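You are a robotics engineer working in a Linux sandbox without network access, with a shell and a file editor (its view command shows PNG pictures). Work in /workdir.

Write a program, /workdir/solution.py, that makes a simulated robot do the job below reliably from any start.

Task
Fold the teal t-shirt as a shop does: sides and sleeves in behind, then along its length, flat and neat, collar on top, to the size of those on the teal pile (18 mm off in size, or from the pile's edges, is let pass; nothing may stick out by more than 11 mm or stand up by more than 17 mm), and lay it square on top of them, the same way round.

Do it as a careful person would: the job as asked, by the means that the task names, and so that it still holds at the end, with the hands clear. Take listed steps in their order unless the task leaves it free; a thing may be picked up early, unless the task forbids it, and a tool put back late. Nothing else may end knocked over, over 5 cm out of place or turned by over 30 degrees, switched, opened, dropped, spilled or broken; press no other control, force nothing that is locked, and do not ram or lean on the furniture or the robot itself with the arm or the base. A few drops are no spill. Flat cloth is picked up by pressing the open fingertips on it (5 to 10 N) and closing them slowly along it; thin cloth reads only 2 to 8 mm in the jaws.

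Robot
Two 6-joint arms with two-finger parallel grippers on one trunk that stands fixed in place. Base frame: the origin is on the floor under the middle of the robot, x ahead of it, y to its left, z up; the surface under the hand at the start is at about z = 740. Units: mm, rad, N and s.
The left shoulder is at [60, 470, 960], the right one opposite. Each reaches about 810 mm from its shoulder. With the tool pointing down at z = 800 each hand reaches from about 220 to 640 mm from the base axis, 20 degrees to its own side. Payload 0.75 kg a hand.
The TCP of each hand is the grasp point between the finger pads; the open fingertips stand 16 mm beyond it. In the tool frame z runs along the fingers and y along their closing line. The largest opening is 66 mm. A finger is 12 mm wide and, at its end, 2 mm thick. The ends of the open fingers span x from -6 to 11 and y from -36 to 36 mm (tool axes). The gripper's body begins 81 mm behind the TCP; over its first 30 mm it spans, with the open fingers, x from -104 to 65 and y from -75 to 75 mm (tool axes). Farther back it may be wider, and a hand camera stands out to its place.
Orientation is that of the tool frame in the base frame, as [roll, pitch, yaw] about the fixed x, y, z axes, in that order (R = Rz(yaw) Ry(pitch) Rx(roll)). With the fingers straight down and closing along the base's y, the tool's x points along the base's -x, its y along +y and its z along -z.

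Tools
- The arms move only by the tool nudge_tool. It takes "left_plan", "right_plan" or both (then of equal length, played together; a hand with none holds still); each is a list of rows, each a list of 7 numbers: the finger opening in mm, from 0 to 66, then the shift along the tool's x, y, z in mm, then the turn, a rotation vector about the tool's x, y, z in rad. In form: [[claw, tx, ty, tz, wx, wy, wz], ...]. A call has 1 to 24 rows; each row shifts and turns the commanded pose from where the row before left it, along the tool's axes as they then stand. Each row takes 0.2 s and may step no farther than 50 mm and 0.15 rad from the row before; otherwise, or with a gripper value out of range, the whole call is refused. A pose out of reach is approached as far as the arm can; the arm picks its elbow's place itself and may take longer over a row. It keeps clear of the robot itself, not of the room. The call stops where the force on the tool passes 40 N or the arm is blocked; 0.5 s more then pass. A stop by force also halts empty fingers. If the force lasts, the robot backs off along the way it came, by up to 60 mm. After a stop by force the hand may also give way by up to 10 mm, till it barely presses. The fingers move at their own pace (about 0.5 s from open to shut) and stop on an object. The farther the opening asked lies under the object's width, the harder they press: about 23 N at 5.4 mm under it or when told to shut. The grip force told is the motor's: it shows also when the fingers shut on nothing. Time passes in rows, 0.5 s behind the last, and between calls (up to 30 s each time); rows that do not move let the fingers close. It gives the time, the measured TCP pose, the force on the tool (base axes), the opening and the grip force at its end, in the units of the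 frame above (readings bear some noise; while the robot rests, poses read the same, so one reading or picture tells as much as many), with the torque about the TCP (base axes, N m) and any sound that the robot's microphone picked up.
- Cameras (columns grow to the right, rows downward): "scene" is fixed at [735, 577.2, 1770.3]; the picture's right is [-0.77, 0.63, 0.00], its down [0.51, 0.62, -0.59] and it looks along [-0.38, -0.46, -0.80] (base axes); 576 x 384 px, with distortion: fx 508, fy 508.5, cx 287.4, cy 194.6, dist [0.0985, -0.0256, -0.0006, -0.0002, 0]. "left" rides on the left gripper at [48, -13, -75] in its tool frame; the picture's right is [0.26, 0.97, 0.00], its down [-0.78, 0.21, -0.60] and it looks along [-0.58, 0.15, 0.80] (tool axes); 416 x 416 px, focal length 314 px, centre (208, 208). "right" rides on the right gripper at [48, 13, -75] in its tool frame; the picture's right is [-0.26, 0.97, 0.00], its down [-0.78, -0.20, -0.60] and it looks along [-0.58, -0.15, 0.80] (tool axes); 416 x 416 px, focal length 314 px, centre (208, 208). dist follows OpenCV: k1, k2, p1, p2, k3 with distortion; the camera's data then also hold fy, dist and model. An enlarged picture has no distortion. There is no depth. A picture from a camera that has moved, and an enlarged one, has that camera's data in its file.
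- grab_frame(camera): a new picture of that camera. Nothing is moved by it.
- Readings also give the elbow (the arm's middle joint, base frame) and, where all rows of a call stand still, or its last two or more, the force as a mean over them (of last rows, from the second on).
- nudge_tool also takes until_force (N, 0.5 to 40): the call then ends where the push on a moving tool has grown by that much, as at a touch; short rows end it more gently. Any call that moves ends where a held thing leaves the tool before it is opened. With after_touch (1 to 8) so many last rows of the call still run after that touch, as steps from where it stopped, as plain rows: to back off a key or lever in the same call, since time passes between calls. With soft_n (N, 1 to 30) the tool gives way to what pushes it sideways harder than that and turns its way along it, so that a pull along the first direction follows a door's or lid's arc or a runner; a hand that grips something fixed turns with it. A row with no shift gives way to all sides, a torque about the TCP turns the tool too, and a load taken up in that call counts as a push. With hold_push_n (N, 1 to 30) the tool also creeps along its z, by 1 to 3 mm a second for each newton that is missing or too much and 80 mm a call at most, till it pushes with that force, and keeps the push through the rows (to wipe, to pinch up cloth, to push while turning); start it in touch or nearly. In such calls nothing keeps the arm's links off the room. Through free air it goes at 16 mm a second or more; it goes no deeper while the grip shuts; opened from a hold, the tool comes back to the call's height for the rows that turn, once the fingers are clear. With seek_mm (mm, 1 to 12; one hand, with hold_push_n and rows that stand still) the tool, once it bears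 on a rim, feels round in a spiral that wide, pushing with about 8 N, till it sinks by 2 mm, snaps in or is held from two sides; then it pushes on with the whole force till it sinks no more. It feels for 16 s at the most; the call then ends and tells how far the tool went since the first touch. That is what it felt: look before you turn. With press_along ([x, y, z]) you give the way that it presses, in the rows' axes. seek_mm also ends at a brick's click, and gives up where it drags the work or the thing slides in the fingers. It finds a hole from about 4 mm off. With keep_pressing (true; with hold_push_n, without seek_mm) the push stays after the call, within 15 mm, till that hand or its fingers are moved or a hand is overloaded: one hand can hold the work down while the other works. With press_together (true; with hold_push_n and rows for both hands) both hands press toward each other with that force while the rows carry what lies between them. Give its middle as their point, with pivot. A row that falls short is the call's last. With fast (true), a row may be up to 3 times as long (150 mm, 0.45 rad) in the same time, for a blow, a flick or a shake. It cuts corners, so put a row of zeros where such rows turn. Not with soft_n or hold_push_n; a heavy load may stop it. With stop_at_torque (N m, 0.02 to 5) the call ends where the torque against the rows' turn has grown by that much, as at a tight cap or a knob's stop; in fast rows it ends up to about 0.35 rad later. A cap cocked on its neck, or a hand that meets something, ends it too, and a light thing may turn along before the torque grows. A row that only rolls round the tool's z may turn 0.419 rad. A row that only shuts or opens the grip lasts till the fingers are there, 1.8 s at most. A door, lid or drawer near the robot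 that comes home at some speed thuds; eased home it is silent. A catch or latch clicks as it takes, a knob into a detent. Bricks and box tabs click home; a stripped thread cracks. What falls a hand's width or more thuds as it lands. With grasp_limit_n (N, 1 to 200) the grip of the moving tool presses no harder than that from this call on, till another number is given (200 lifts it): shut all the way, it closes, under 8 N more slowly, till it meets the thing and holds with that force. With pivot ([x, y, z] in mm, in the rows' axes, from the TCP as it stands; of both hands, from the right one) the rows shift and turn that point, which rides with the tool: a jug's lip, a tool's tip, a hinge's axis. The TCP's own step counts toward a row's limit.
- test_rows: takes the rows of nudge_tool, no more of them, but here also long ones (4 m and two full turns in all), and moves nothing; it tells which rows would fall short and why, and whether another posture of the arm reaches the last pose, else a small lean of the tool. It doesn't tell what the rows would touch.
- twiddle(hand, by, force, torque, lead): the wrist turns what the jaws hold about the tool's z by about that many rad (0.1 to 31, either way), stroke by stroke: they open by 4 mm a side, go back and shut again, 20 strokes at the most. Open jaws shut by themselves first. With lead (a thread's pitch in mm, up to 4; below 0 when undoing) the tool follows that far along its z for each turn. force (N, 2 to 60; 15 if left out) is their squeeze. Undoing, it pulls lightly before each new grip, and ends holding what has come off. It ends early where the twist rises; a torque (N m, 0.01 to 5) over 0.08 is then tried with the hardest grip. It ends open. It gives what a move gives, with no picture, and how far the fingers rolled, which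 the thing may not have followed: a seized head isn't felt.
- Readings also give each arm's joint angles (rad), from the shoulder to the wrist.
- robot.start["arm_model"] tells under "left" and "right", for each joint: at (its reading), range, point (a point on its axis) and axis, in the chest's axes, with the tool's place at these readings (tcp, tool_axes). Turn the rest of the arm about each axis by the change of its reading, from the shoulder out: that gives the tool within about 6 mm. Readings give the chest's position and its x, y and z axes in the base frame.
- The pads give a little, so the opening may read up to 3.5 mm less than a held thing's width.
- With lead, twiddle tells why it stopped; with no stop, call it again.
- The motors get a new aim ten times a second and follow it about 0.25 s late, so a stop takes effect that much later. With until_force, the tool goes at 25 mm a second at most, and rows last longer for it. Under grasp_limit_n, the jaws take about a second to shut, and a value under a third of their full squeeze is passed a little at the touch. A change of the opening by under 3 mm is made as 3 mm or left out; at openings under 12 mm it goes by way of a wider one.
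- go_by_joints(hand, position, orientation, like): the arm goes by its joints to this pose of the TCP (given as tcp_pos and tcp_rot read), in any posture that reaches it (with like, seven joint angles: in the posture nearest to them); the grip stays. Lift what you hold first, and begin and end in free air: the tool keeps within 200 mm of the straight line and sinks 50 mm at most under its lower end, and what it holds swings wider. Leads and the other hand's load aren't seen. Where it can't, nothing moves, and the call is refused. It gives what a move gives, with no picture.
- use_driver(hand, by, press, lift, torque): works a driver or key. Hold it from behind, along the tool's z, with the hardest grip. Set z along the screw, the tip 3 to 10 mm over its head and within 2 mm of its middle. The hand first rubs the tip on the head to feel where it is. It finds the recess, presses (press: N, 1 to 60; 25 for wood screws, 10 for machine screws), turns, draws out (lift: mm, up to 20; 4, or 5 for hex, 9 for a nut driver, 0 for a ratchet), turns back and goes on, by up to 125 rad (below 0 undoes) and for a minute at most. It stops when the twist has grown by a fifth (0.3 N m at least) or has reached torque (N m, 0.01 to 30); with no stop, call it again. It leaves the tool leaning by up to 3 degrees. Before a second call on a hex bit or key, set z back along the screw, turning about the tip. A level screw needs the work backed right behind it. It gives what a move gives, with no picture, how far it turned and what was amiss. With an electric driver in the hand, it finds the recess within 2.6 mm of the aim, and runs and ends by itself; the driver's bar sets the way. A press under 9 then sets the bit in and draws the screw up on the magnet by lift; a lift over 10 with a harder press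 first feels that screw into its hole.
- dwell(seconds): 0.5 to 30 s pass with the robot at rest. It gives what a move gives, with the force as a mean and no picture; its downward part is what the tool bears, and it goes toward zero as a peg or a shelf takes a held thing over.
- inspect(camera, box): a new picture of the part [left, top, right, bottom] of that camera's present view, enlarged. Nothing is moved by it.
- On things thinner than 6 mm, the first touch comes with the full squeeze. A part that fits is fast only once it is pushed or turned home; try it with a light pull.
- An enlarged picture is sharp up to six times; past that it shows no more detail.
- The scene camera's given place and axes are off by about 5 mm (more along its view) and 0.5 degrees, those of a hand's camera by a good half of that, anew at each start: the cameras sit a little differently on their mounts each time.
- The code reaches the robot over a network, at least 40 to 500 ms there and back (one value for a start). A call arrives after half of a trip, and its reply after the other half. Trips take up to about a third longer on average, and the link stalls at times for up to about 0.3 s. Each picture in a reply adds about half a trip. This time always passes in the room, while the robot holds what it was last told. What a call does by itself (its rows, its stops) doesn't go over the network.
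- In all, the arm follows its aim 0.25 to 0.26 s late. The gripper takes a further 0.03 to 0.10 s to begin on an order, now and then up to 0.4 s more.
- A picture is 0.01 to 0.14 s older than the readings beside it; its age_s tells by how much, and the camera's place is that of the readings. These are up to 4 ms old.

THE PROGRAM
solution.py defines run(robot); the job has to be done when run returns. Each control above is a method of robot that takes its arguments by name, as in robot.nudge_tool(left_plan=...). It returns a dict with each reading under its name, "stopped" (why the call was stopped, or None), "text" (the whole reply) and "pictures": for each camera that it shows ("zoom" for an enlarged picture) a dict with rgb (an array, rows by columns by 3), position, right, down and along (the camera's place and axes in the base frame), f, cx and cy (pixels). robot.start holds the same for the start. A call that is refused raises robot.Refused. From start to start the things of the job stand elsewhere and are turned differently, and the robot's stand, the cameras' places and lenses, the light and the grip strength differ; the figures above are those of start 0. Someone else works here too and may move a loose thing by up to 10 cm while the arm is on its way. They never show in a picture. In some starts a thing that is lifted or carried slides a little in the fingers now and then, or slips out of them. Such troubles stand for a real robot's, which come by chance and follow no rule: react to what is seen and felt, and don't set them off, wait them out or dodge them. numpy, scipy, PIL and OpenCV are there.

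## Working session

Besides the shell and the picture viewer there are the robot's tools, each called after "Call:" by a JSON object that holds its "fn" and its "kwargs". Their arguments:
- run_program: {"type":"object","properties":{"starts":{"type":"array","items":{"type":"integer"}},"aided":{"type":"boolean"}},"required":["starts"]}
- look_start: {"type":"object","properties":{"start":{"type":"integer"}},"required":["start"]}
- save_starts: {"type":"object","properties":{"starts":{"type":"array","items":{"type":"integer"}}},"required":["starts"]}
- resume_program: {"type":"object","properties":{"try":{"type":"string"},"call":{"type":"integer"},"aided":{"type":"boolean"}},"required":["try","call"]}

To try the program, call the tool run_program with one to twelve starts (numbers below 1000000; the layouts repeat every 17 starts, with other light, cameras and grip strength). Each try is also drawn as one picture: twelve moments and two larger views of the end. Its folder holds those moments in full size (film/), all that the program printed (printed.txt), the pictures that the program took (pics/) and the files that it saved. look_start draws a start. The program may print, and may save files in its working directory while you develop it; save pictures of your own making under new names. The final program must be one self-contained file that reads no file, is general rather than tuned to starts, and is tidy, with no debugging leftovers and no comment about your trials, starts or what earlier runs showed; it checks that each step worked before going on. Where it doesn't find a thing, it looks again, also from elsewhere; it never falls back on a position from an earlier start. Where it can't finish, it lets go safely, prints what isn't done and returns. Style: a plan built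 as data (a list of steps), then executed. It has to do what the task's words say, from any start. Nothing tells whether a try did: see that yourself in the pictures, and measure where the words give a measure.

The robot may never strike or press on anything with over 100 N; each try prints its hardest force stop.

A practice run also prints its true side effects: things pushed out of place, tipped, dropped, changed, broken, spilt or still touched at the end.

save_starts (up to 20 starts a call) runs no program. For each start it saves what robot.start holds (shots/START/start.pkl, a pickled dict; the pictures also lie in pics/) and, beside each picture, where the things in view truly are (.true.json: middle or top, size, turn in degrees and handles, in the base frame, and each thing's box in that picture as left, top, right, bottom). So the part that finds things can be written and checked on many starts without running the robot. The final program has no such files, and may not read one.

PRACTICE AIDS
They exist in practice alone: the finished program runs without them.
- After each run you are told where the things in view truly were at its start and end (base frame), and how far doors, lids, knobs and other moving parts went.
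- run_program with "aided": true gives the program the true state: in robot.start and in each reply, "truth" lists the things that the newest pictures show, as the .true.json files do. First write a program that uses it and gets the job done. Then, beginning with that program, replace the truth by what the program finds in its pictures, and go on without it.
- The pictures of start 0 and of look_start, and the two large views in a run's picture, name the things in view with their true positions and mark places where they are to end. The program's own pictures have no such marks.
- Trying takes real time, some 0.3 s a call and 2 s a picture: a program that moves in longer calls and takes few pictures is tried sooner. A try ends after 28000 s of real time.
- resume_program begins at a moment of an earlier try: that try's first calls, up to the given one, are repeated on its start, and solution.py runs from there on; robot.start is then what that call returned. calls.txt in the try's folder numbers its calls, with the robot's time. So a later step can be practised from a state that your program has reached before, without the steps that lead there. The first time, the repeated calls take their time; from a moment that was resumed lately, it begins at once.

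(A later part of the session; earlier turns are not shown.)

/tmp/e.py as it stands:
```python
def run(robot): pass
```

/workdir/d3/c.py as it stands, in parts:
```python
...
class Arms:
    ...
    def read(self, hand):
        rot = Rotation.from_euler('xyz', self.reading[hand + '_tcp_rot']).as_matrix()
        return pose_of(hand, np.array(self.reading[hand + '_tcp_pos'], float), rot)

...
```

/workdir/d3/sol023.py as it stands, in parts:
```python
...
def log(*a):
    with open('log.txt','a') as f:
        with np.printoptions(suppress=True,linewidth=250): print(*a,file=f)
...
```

```bash
cd /workdir; for d in runs/023_start* runs/024_start*; do echo -n "${d:5} "; grep -E "TRUTH g[0-9]z" $d/log.txt | sed -E "s/.*TRUTH (g.)z.*'top_z': ([0-9.]+).*/\1:\2/" | tr '\n' ' '; echo; done; python3 sq.py 024 51,53,58,62,65 | cut -c1-200; grep -m1 "TRUTH g1z" runs/024_start51/log.txt
```

```text
023_start34 g1:826.0 g2:819.0 
023_start35 
023_start36 
023_start37 g1:825.0 g2:821.0 
023_start39 g1:817.0 
023_start41 g1:821.0 
023_start42 g1:821.0 g2:818.0 
023_start44 g1:826.0 
023_start45 g1:819.0 
023_start46 g1:823.0 g2:818.0 
023_start48 g1:827.0 
023_start50 
024_start51 g1:824.0 g2:824.0 g3:818.0 g4:822.0 g5:821.0 
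024_start52 
024_start53 g1:826.0 g2:831.0 g3:818.0 g4:818.0 g5:818.0 
024_start54 g1:823.0 g2:823.0 
024_start56 
024_start58 g1:819.0 g2:828.0 g3:815.0 g4:817.0 g5:813.0 
024_start59 g1:825.0 g2:826.0 g3:815.0 g4:821.0 g5:815.0 
024_start61 
024_start62 g1:821.0 g2:822.0 g3:816.0 g4:815.0 g5:815.0 
024_start63 g1:824.0 g2:826.0 g3:818.0 g4:818.0 g5:816.0 
024_start65 g1:825.0 g2:826.0 g3:815.0 g4:815.0 g5:816.0 
024_start67 g1:818.0 g2:822.0 
== 51 layout 0 {'faults': [], 'style': 0, 'style2': 1, 'depth': 0, 'rest': 0}
      g1 len [-122 119] edges [ -95 -101 -107 -109 -113 -117 -123] [ 90 95 100 102 106 109 108] emblem [-40 -7]
  -1 0[  65. -104.] 3.2      top 824 c [-7,-4] [[-121,78],[-116,-90],[97,-116],[98,107]] hem [[77,40],[95,-84]] neck [111,-23] slab [0. 0.]
  1 0[ 67. 103.] 2.8         top 824 c [-6,-6] [[-120,78],[-117,-90],[95,-118],[100,101]] hem [[77,37],[94,-86]] neck [109,-27] slab [0. 0.]
      g2 len [-123 118] edges [ -97 -102 -107 -109 -113 -117 -120] [ 90 95 100 101 99 105 104] emblem [-40 -8]
  pat(-92,                   top 824 c [-7,-6] [[-121,79],[-120,-91],[95,-119],[100,101]] hem [[77,37],[94,-86]] neck [109,-27] slab [0. 0.]
  pat(-15,                   top 820 c [-8,-5] [[-121,81],[-121,-92],[95,-118],[98,100]] hem [[76,36],[94,-85]] neck [103,-26] slab [0. 0.]
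  pat(20, -                  top 818 c [-9,-6] [[-121,81],[-122,-92],[93,-121],[99,101]] hem [[76,37],[92,-88]] neck [106,-27] slab [0. 0.]
  pat(50, 5                  top 818 c [-9,-6] [[-121,81],[-122,-92],[94,-122],[100,100]] hem [[76,38],[91,-90]] neck [109,-29] slab [0. 0.]
  pat(80, -                  top 818 c [-9,-6] [[-121,81],[-122,-92],[94,-122],[99,100]] hem [[75,39],[89,-92]] neck [109,-29] slab [0. 0.]
      g3 len [-125 117] edges [ -99 -105 -110 -113 -117 -120 -122] [ 91 96 100 102 103 103 103] emblem [-42 -8]
  1 1[ 62. 113.] -11.4       top 822 c [-10,-15] [[-120,77],[-127,-97],[89,-132],[101,85]] hem [[75,27],[85,-102]] neck [108,-40] slab [0. 0.]
  -1 1[  68. -115.] -4.9     top 822 c [-8,-5] [[-121,81],[-120,-94],[96,-112],[99,98]] hem [[76,39],[93,-81]] neck [110,-26] slab [-2. -9.]
      g4 len [-127 117] edges [-106 -110 -113 -114 -112 -119 -124] [86 89 94 91 89 89 89] emblem [-43 -15]
      g5 len [-126 116] edges [-106 -112 -116 -119 -118 -123 -124] [87 89 94 93 91 90 89] emblem [-41 -15]
   HEIGHT 43
  pushpile                   top 819 c [-7,-5] [[-121,81],[-119,-93],[97,-118],[103,99]] hem [[75,39],[93,-87]] neck [110,-28] slab [  10. -425.]
  pushpile                   top 818 c [-7,-4] [[-120,-94],[97,-117],[102,101],[-121,81]] hem [[74,40],[93,-86]] neck [110,-27] slab [  41. -333.]
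== 53 layout 2 {'faults': [], 'style': 1, 'style2': 0, 'depth': 0, 'rest': 2}
      g1 len [-116 128] edges [ -88 -93 -101 -105 -111 -120 -121] [ 90 93 101 110 115 119 116] emblem [-27 -7]
  -1 1[  69. -115.] 0.3      top 827 c [7,0] [[-92,86],[-108,-80],[106,-106],[121,107]] hem [[101,71],[87,-70]] neck [127,-31] slab [0. 0.]
  1 1[ 62. 114.] -10.5       top 831 c [5,-11] [[-87,83],[-113,-85],[100,-119],[125,77]] hem [[102,54],[83,-82]] neck [124,-45] slab [0. 0.]
      g2 len [-117 129] edges [ -94 -101 -109 -113 -116 -124 -119] [ 88 88 90 92 92 106 97] emblem [-29 -14]
  pat(-92,                   top 828 c [7,-3] [[-88,90],[-111,-79],[103,-111],[116,99]] hem [[102,64],[85,-73]] neck [127,-36] slab [-2. -9.]
  pat(-15,                   top 821 c [7,-3] [[-84,92],[-111,-80],[101,-115],[114,103]] hem [[101,65],[83,-76]] neck [125,-36] slab [-2. -9.]
  pat(20, -                  top 818 c [7,-3] [[-84,92],[-113,-79],[100,-122],[115,104]] hem [[101,65],[84,-80]] neck [125,-38] slab [-2. -9.]
  pat(50, 5                  top 818 c [7,-3] [[-85,92],[-112,-80],[101,-120],[117,106]] hem [[103,65],[86,-78]] neck [126,-38] slab [-2. -9.]
  pat(80, -                  top 818 c [7,-3] [[-85,92],[-112,-80],[101,-123],[118,106]] hem [[102,66],[90,-80]] neck [127,-39] slab [-2. -9.]
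      g3 len [-119 128] edges [ -95 -106 -114 -120 -123 -130 -127] [ 87 88 94 100 106 109 101] emblem [-30 -16]
  1 0[63. 99.] -2.5          top 818 c [4,-8] [[-85,88],[-116,-83],[96,-130],[123,91]] hem [[102,59],[88,-87]] neck [124,-47] slab [-2. -9.]
  -1 0[  62. -101.] -0.8     top 818 c [6,-1] [[-86,93],[-112,-79],[101,-119],[123,101]] hem [[103,68],[93,-76]] neck [127,-37] slab [-12.   2.]
      g4 len [-128 118] edges [ -88 -97 -103 -107 -111 -118 -111] [ 97 101 108 114 118 121 112] emblem [-40 -4]
      g5 len [-124 118] edges [ -86 -95 -103 -106 -111 -118 -113] [ 99 100 108 115 119 121 111] emblem [-34 -3]
   HEIGHT 31
  pushpile                   top 818 c [10,-2] [[-84,92],[-110,-82],[105,-124],[126,100]] hem [[106,69],[100,-77]] neck [130,-39] slab [   5. -228.]
== 58 layout 7 {'faults': [], 'style': 3, 'style2': 2, 'depth': -12, 'rest': 0}
      g1 len [-123 125] edges [ -93 -97 -103 -106 -108 -111 -116] [ 95 106 111 115 113 113 110] emblem [-31 -2]
  -1 3[ 70. -95.] 10.5       top 820 c [-2,-3] [[-113,91],[-112,-92],[104,-120],[113,98]] hem [[80,86],[87,-52]] neck [122,-8] slab [0. 0.]
  1 3[67. 97.] 5.3           top 828 c [-1,-5] [[-111,93],[-112,-92],[104,-120],[114,82]] hem [[84,79],[87,-52]] neck [123,-10] slab [0. 0.]
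      g2 len [-121 126] edges [ -95 -99 -103 -107 -108 -109 -111] [ 96 107 110 110 103 105 96] emblem [-31 -4]
  pat(-92,                   top 824 c [-18,-10] [[-127,88],[-129,-101],[85,-127],[98,82]] hem [[68,77],[72,-58]] neck [105,-16] slab [14.  7.]
  pat(-15,                   top 819 c [-18,-10] [[-125,88],[-128,-102],[94,-119],[97,82]] hem [[68,77],[72,-59]] neck [104,-18] slab [14.  7.]
  pat(20, -                  top 815 c [-17,-13] [[-125,85],[-128,-105],[92,-124],[95,85]] hem [[71,73],[77,-63]] neck [104,-24] slab [14.  7.]
  pat(50, 5                  top 815 c [-16,-13] [[-125,86],[-128,-105],[94,-122],[100,86]] hem [[75,73],[79,-62]] neck [109,-23] slab [14.  7.]
  pat(80, -                  top 815 c [-16,-14] [[-124,86],[-127,-105],[93,-124],[100,87]] hem [[74,72],[78,-64]] neck [110,-24] slab [14.  7.]
      g3 len [-119 131] edges [-101 -103 -110 -111 -106 -105 -107] [100 111 114 115 109 109 108] emblem [-30 -6]
  1 2[ 67. 102.] 10.5        top 817 c [-16,-14] [[-124,86],[-127,-105],[93,-124],[103,84]] hem [[75,72],[78,-64]] neck [111,-25] slab [14.  7.]
  -1 2[  63. -101.] 7.5      top 817 c [-16,-14] [[-124,86],[-127,-105],[93,-124],[103,84]] hem [[75,72],[78,-64]] neck [111,-25] slab [14.  7.]
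      g4 len [-119 132] edges [-101 -103 -110 -111 -106 -107 -109] [100 111 114 115 107 109 108] emblem [-29 -6]
      g5 len [-119 133] edges [-101 -105 -111 -112 -107 -107 -109] [ 99 110 113 115 108 109 108] emblem [-28 -8]
   HEIGHT 31
  pushpile                   top 813 c [-15,-15] [[-129,-105],[93,-127],[106,80],[-122,86]] hem [[78,71],[79,-67]] neck [113,-30] slab [ -24. -174.]
== 62 layout 11 {'faults': [], 'style': 1, 'style2': 0, 'depth': 0, 'rest': 0}
      g1 len [-123 121] edges [ -89 -99 -104 -107 -113 -118 -111] [102 111 118 125 135 143 139] emblem [-34 -4]
  -1 1[  69. -116.] -2.6     top 821 c [-4,5] [[-114,92],[-122,-82],[80,-136],[89,144]] hem [[83,116],[74,-64]] neck [118,-18] slab [0. 0.]
  1 1[ 66. 116.] -5.1        top 822 c [-5,1] [[-113,92],[-125,-83],[77,-139],[80,140]] hem [[81,114],[72,-70]] neck [116,-23] slab [ -3. -15.]
      g2 len [-129 117] edges [-108 -116 -121 -124 -131 -141 -123] [ 88 97 103 105 109 120 106] emblem [-39 -22]
  pat(-92,                   top 821 c [-5,1] [[-115,93],[-125,-84],[77,-139],[80,140]] hem [[81,114],[72,-70]] neck [116,-23] slab [ -3. -15.]
  pat(-15,                   top 816 c [-5,1] [[-116,93],[-125,-84],[77,-138],[81,141]] hem [[81,114],[72,-70]] neck [116,-22] slab [ -3. -15.]
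  pat(20, -                  top 816 c [-6,1] [[-116,93],[-126,-84],[77,-138],[82,140]] hem [[81,114],[73,-70]] neck [116,-23] slab [ -3. -15.]
  pat(50, 5                  top 816 c [-6,1] [[-116,93],[-126,-84],[77,-138],[82,141]] hem [[82,113],[73,-71]] neck [116,-23] slab [ -3. -15.]
  pat(80, -                  top 816 c [-6,1] [[-116,93],[-126,-84],[77,-138],[82,141]] hem [[82,113],[73,-71]] neck [116,-23] slab [ -3. -15.]
      g3 len [-130 118] edges [-108 -116 -121 -124 -129 -139 -121] [ 90 98 103 106 112 121 110] emblem [-39 -22]
  1 0[ 63. 104.] 0.6         top 816 c [-5,1] [[-116,93],[-126,-84],[77,-138],[84,140]] hem [[83,113],[73,-71]] neck [116,-24] slab [ -3. -15.]
  -1 0[  68. -100.] 7.0      top 815 c [-5,3] [[-118,93],[-124,-84],[81,-137],[81,142]] hem [[82,115],[74,-66]] neck [117,-20] slab [-5. -7.]
      g4 len [-131 116] edges [-102 -109 -113 -116 -121 -131 -108] [ 99 105 112 115 120 132 110] emblem [-41 -14]
      g5 len [-130 117] edges [-102 -110 -114 -117 -121 -129 -109] [ 99 105 111 115 121 131 110] emblem [-39 -14]
   HEIGHT 32
  pushpile                   top 815 c [-5,2] [[-119,94],[-125,-87],[82,-137],[83,141]] hem [[81,117],[71,-66]] neck [120,-21] slab [ -39. -301.]
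  pushpile                   top 814 c [-6,8] [[-125,-82],[80,-136],[81,144],[-121,99]] hem [[79,118],[70,-60]] neck [117,-15] slab [  32. -144.]
== 65 layout 14 {'faults': [], 'style': 3, 'style2': 1, 'depth': 0, 'rest': 2}
      g1 len [-122 123] edges [ -91 -97 -103 -106 -111 -113 -115] [ 90 99 104 105 104 101 102] emblem [-35 -2]
  -1 3[ 70. -95.] 10.1       top 826 c [-4,-2] [[-111,89],[-113,-85],[97,-109],[114,98]] hem [[70,19],[87,-37]] neck [118,-16] slab [0. 0.]
  1 3[67. 96.] 4.7           top 826 c [-3,-2] [[-109,92],[-113,-85],[96,-110],[116,94]] hem [[71,16],[87,-38]] neck [120,-18] slab [0. 0.]
      g2 len [-122 124] edges [ -88 -97 -101 -103 -102 -111 -106] [ 93 100 103 102 100 101 99] emblem [-34 -1]
  pat(-92,                   top 824 c [-16,-5] [[-124,89],[-125,-88],[83,-114],[103,91]] hem [[59,12],[75,-43]] neck [103,-21] slab [0. 0.]
  pat(-15,                   top 819 c [-16,-5] [[-123,91],[-125,-88],[84,-112],[102,93]] hem [[60,13],[74,-42]] neck [101,-19] slab [0. 0.]
  pat(20, -                  top 815 c [-16,-6] [[-123,91],[-125,-88],[82,-116],[103,94]] hem [[63,13],[76,-45]] neck [104,-22] slab [0. 0.]
  pat(50, 5                  top 815 c [-15,-6] [[-123,91],[-125,-88],[90,-111],[103,94]] hem [[62,12],[78,-46]] neck [107,-23] slab [0. 0.]
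  pat(80, -                  top 815 c [-15,-6] [[-123,91],[-125,-88],[89,-114],[103,96]] hem [[61,13],[77,-48]] neck [107,-24] slab [0. 0.]
      g3 len [-131 116] edges [ -97 -103 -108 -109 -112 -113 -105] [ 92 101 102 102 100 101 99] emblem [-45 -4]
  1 1[ 64. 117.] -7.1        top 815 c [-16,-7] [[-123,90],[-128,-89],[87,-117],[103,93]] hem [[61,11],[76,-49]] neck [106,-27] slab [0. 0.]
  -1 1[  68. -115.] -3.1     top 815 c [-15,-4] [[-122,93],[-127,-86],[81,-121],[104,96]] hem [[62,14],[77,-47]] neck [108,-24] slab [-1. -3.]
      g4 len [-132 115] edges [ -99 -105 -111 -114 -112 -118 -105] [ 91 100 101 100 96 98 95] emblem [-46 -6]
      g5 len [-130 118] edges [ -97 -101 -109 -112 -111 -116 -110] [ 91 100 102 100 97 99 94] emblem [-41 -6]
   HEIGHT 32
  pushpile                   top 815 c [-13,-5] [[-125,-89],[94,-113],[108,96],[-122,92]] hem [[62,16],[80,-47]] neck [113,-23] slab [ -56. -438.]
  pushpile                   top 815 c [-14,-5] [[-127,-88],[92,-115],[108,95],[-122,94]] hem [[62,15],[79,-49]] neck [112,-25] slab [  19. -323.]
  TRUTH g1z {'centre': [380.0, -243.0, 797.0], 'corners': [[245.0, -204.0, 795.0], [307.0, -360.0, 808.0], [518.0, -318.0, 801.0], [441.0, -102.0, 790.0]], 'top_z': 824.0, 'own_corners': [[444.0, -172.0, 789.0], [504.0, -284.0, 796.0], [411.0, -220.0, 791.0], [422.0, -210.0, 787.0]], 'lies_open': 0.28, 'neck': [497.0, -221.0, 783.0]}
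```

```bash
cd /workdir; cat > sv.py <<'E'
import sys,re,numpy as np,glob,ast
def spin(v,a):
    c,s=np.cos(a),np.sin(a); v=np.asarray(v,float); return np.stack([v[...,0]*c-v[...,1]*s,v[...,0]*s+v[...,1]*c],-1)
for d in sorted(glob.glob('runs/02[3-9]_start*')):
    L=open(d+'/log.txt').read().split('\n')
    i=next((k for k,l in enumerate(L) if l.startswith('F1')),None)
    if i is None: continue
    P=[np.array([float(x) for x in p.split()]) for p in re.findall(r'\[([^\]]*)\]',L[i])]
    T=[l for l in L[:i] if 'TRUTH' in l]
    if not T: continue
    t=ast.literal_eval(T[-1][T[-1].index('{'):])
    oc=spin(np.array(t['own_corners'])[:,:2]-P[0],-np.arctan2(P[1][1],P[1][0])).round().astype(int).tolist()
    o=''
    j=next((k for k,l in enumerate(L) if 'TRUTH g1z' in l),None)
    if j:
        pl=[float(x) for x in re.findall(r'\[([^\]]*)\]',L[j-1])[0].split()]; t=ast.literal_eval(L[j][L[j].index('{'):])
        o=spin(np.array(t['own_corners'])[:,:2]-pl[:2],-pl[2]).round().astype(int).tolist()
    print(d[5:],'w',P[2][[0,2,4,8,16]],'f1',oc,'g1',o)
E
python3 sv.py
```

```text
023_start34 w [182. 180. 177. 178. 196.] f1 [[479, -40], [486, 30], [128, -80], [96, -53]] g1 [[106, 59], [102, -94], [52, 10], [71, -12]]
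023_start37 w [178. 173. 170. 170. 181.] f1 [[485, -17], [485, 16], [141, -46], [111, -74]] g1 [[66, 32], [67, -63], [41, 8], [53, 23]]
023_start39 w [188. 187. 183. 181. 182.] f1 [[482, -14], [485, 23], [109, -53], [103, -31]] g1 [[105, 63], [106, -84], [59, 12], [71, -16]]
023_start41 w [167. 173. 174. 174. 191.] f1 [[488, -45], [467, 7], [96, -65], [123, -87]] g1 [[111, 67], [97, -97], [82, -2], [55, 19]]
023_start42 w [176. 181. 183. 189. 192.] f1 [[481, -38], [468, 20], [114, -46], [103, -70]] g1 [[115, 87], [104, -47], [48, 9], [55, 29]]
023_start44 w [176. 176. 173. 178. 191.] f1 [[481, -36], [469, 13], [122, -65], [119, -93]] g1 [[105, 73], [98, -55], [45, 14], [44, 33]]
023_start45 w [184. 182. 180. 181. 193.] f1 [[484, -42], [469, 18], [96, -72], [107, -41]] g1 [[85, 60], [90, -82], [52, 1], [46, -19]]
023_start46 w [178. 177. 169. 169. 170.] f1 [[462, -27], [472, -5], [105, -27], [100, -95]] g1 [[104, 78], [108, -65], [65, -7], [67, 48]]
023_start48 w [183. 188. 181. 186. 194.] f1 [[480, -37], [482, 19], [127, -49], [101, -96]] g1 [[83, 28], [100, -42], [29, 17], [33, 31]]
023_start50 w [171. 173. 152. 135. 142.] f1 [[455, -20], [470, -16], [105, -85], [80, -63]] g1 
024_start51 w [190. 187. 184. 190. 189.] f1 [[470, -34], [470, 27], [114, -51], [83, -47]] g1 [[85, 42], [103, -84], [38, 8], [51, 14]]
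024_start52 w [183. 184. 180. 186. 191.] f1 [[463, -40], [461, 21], [101, 9], [74, -70]] g1 
024_start53 w [197. 193. 182. 182. 188.] f1 [[472, -44], [457, 4], [104, -34], [93, -21]] g1 [[90, 76], [61, -69], [50, -4], [64, -3]]
024_start54 w [181. 188. 183. 177. 193.] f1 [[491, -34], [478, 25], [132, -4], [109, -40]] g1 [[83, 72], [77, -69], [58, -24], [37, 0]]
024_start58 w [187. 185. 181. 178. 195.] f1 [[486, -53], [470, 17], [104, -59], [116, -57]] g1 [[84, 90], [94, -49], [79, -6], [50, 5]]
024_start59 w [183. 185. 181. 180. 193.] f1 [[481, -40], [481, 17], [126, -49], [109, -65]] g1 [[72, 108], [98, -74], [29, 3], [40, 13]]
024_start62 w [192. 189. 185. 185. 196.] f1 [[477, -52], [474, 20], [116, -38], [113, -68]] g1 [[82, 120], [76, -61], [77, -9], [91, 42]]
024_start63 w [192. 185. 180. 185. 197.] f1 [[475, -51], [470, 10], [115, -48], [107, -61]] g1 [[55, 85], [84, -88], [83, -26], [66, 16]]
024_start65 w [182. 182. 177. 180. 196.] f1 [[485, -32], [485, 18], [137, -53], [112, -72]] g1 [[74, 23], [88, -35], [42, -1], [48, 15]]
024_start67 w [184. 176. 179. 186. 201.] f1 [[479, -40], [474, 39], [105, -57], [125, -84]] g1 [[92, 125], [75, -64], [74, -19], [96, 43]]
```

```bash
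cd /workdir; cat > fg.py <<'E'
import sys,re,numpy as np,glob
for d in sorted(glob.glob('runs/02[3-9]_start*')):
    L=open(d+'/log.txt').read().split('\n')
    i=next((k for k,l in enumerate(L) if l.startswith('STEP fold the shirt')),None)
    j=next((k for k,l in enumerate(L) if l.startswith('PACKET g1')),None)
    if i is None or j is None: continue
    g=[re.findall(r'gap ([\d.]+)',l) for l in L[i:j] if l.startswith(' t ')]
    g=[x for x in g if all(float(v)<20 for v in x)]
    P=re.findall(r'\[([^\]]*)\]',L[j]); r=[float(x) for x in P[2].split()]; l=[float(x) for x in P[3].split()]
    print(d[5:],re.findall(r"'(?:lw|lpush|keep|half)': ([\d.]+)",L[0]),' '.join('/'.join(x) for x in g),'| flare L',max(l)-l[0],'R',r[0]-min(r))
E
python3 fg.py
```

```text
023_start34 ['0', '48.0', '9.0'] 7.2/7.2 6.0/3.9 4.2/3.6 4.2/3.6 4.1/3.5 4.1/3.6 4.1/3.6 | flare L 33.0 R 31.0
023_start37 ['1', '48.0', '9.0'] 7.0/5.5 4.4/5.3 4.0/4.8 4.0/4.8 4.0/4.6 4.0/4.6 4.0/4.6 | flare L 12.0 R 33.0
023_start39 ['0', '48.0', '12.0'] 8.0/6.7 7.6/6.1 6.8/4.0 6.8/4.0 6.7/4.0 6.8/4.0 6.8/4.0 | flare L 27.0 R 37.0
023_start41 ['0', '48.0', '12.0'] 6.2/7.2 6.1/6.7 5.6/6.2 5.6/6.2 5.4/6.2 5.6/6.2 5.6/6.2 | flare L 27.0 R 27.0
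023_start42 ['1', '48.0', '12.0'] 6.6/8.7 6.0/7.8 5.6/7.3 5.4/7.3 5.4/7.3 6.0/7.5 5.8/7.5 | flare L 21.0 R 20.0
023_start44 ['1', '48.0', '12.0'] 6.8/7.9 6.5/7.9 3.6/7.2 3.6/7.2 3.6/7.2 3.6/7.2 3.6/7.2 | flare L 25.0 R 21.0
023_start45 ['0', '56.0', '9.0'] 6.5/7.1 6.2/6.8 5.9/6.5 5.9/6.5 5.9/6.5 5.9/6.5 5.9/6.5 | flare L 16.0 R 18.0
023_start46 ['0', '56.0', '9.0'] 5.7/6.4 5.7/6.4 5.5/4.8 5.5/4.8 5.5/4.8 5.5/4.8 5.5/4.8 | flare L 21.0 R 33.0
023_start48 ['1', '56.0', '9.0'] 6.6/9.0 6.3/5.1 5.4/5.1 5.4/5.1 5.1/5.1 5.1/5.1 5.1/5.1 | flare L 13.0 R 22.0
024_start51 [] 7.9/8.3 7.6/7.6 6.8/7.2 6.8/7.2 6.8/7.2 6.5/7.2 6.5/7.2 | flare L 19.0 R 28.0
024_start53 [] 6.3/8.0 3.9/7.3 3.6/6.8 3.6/6.8 3.4/6.8 3.4/7.1 3.4/7.1 | flare L 29.0 R 33.0
024_start54 [] 6.1/7.0 4.8/6.5 4.4/3.6 4.4/3.6 4.2/3.6 4.2/3.6 4.2/3.6 | flare L 31.0 R 30.0
024_start58 [] 5.2/8.0 5.1/6.6 4.8/3.4 4.8/3.4 4.7/3.3 4.7/3.4 4.7/3.4 | flare L 20.0 R 23.0
024_start59 [] 8.8/6.8 7.9/6.6 6.8/5.8 6.8/5.8 6.8/5.8 7.2/5.8 7.0/5.8 | flare L 38.0 R 25.0
024_start62 [] 8.2/6.6 4.0/5.6 3.6/3.0 3.6/3.0 3.6/3.0 3.6/3.0 3.6/3.0 | flare L 41.0 R 29.0
024_start63 [] 3.4/8.1 5.0 5.0/4.1 4.7/3.8 4.7/3.8 4.7/3.8 4.5/3.6 4.5/3.6 | flare L 30.0 R 29.0
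024_start65 [] 7.5/7.1 6.5/6.5 4.8/6.1 4.8/6.1 4.4/6.1 4.8/6.1 4.8/6.1 | flare L 15.0 R 24.0
024_start67 [] 7.2/8.0 3.6/7.2 3.2/4.4 3.2/4.4 3.2/4.4 3.2/4.4 3.2/4.4 | flare L 36.0 R 34.0
```

```bash
cd /workdir; cp d3/e.py d3/e024.py; cp solution.py d3/sol024.py; for d in runs/019_start* runs/02[34]_start*; do echo -n "${d:5}: "; grep -E "pinch miss" $d/log.txt | head -3 | sed -E 's/.*miss (.).*gap/\1/' | tr '\n' ' '; awk '/STEP take the opposite|STEP take_diag/{on=1} on&&/^ t /&&/gap [0-9]\.[0-9]/{n++} on&&/pinch miss right/{print p; exit} {p=$0}' $d/log.txt | sed -E 's/.*\| r (\[[^]]*\]).*/\1/'; done; grep -E "^(STEP| t )" runs/024_start65/log.txt | awk '/^STEP/{print t, $0} /^ t/{t=$2}'
```

```text
019_start17: l 4.6 r 2.3 r 3.4 [305. -40. 757.]
019_start18: l 3.7 r 5.0 r 4.7 [308. -56. 757.]
019_start19: l 3.1 r 2.5 r 4.8 [298. -35. 757.]
019_start21: l 4.4 r 2.5 r 5.1 [300. -46. 760.]
019_start22: l 5.1 r 4.8 r 4.4 [308. -56. 756.]
019_start23: l 2.7 r 3.4 r 3.2 [305. -49. 758.]
019_start24: l 5.1 r 6.7 r 5.1 [300. -46. 757.]
019_start26: l 4.9 r 2.4 r 5.2 [303. -40. 756.]
019_start28: l 3.5 r 4.6 r 4.1 [302. -34. 758.]
019_start30: l 2.7 r 3.1 r 3.5 [317. -45. 758.]
019_start32: l 2.2 r 4.8 r 3.3 [315. -69. 758.]
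019_start33: l 5.2 r 4.0 r 4.7 [317. -41. 756.]
023_start34: l 3.6 r 2.8 r 3.6 [308. -41. 761.]
023_start35: l 4.6 r 5.1 r 4.6 [308. -61. 756.]
023_start36: l 2.7 r 4.0 r 3.4 [305. -30. 757.]
023_start37: l 3.1 r 4.4 r 3.1 [313. -16. 757.]
023_start39: l 4.2 r 3.4 r 4.9 [309. -52. 759.]
023_start41: l 3.2 r 3.4 r 3.5 [302. -33. 755.]
023_start42: l 5.3 r 4.8 r 5.1 [298. -50. 758.]
023_start44: l 2.9 r 2.2 r 5.0 [299. -48. 760.]
023_start45: l 4.7 r 5.0 r 5.3 [307. -51. 757.]
023_start46: l 2.6 r 2.9 r 3.1 [310. -47. 758.]
023_start48: l 4.2 r 2.7 r 3.6 [319. -48. 758.]
023_start50: l 3.1 r 4.2 r 5.6 [325. -44. 757.]
024_start51: l 4.0 r 2.5 r 4.7 [308. -47. 758.]
024_start52: l 3.0 r 5.7 r 3.3 [307. -46. 757.]
024_start53: l 4.1 r 6.0 r 5.4 [311.   2. 759.]
024_start54: l 3.7 r 3.6 r 4.4 [350. -13. 757.]
024_start56: l 3.6 r 2.6 r 5.9 [314. -39. 758.]
024_start58: l 4.7 r 4.8 r 4.8 [305. -34. 756.]
024_start59: l 5.2 r 5.4 r 5.0 [319. -38. 760.]
024_start61: l 3.1 r 3.1 r 4.2 [309. -28. 760.]
024_start62: l 4.6 r 4.0 r 5.0 [304. -32. 758.]
024_start63: l 3.1 r 5.6 r 3.6 [356. -50. 757.]
024_start65: l 3.7 r 6.1 r 4.8 [313. -53. 757.]
024_start67: l 3.6 r 3.2 r 3.6 [317. -40. 757.]
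24.5 STEP take the shirt by a corner
48.6 STEP take the opposite corner
78.2 STEP take both sleeves
103.5 STEP lay the shirt out by its sleeves
121.1 STEP lay it flat by its hem
156.4 STEP tuck in the first side and sleeve
186.8 STEP tuck in the second side and sleeve
219.9 STEP slide the pile within reach
280.4 STEP fold the shirt along its length onto the pile
315.4 STEP check the folded shirt
448.3 STEP empty the hands
450.8 STEP slide the pile back
```

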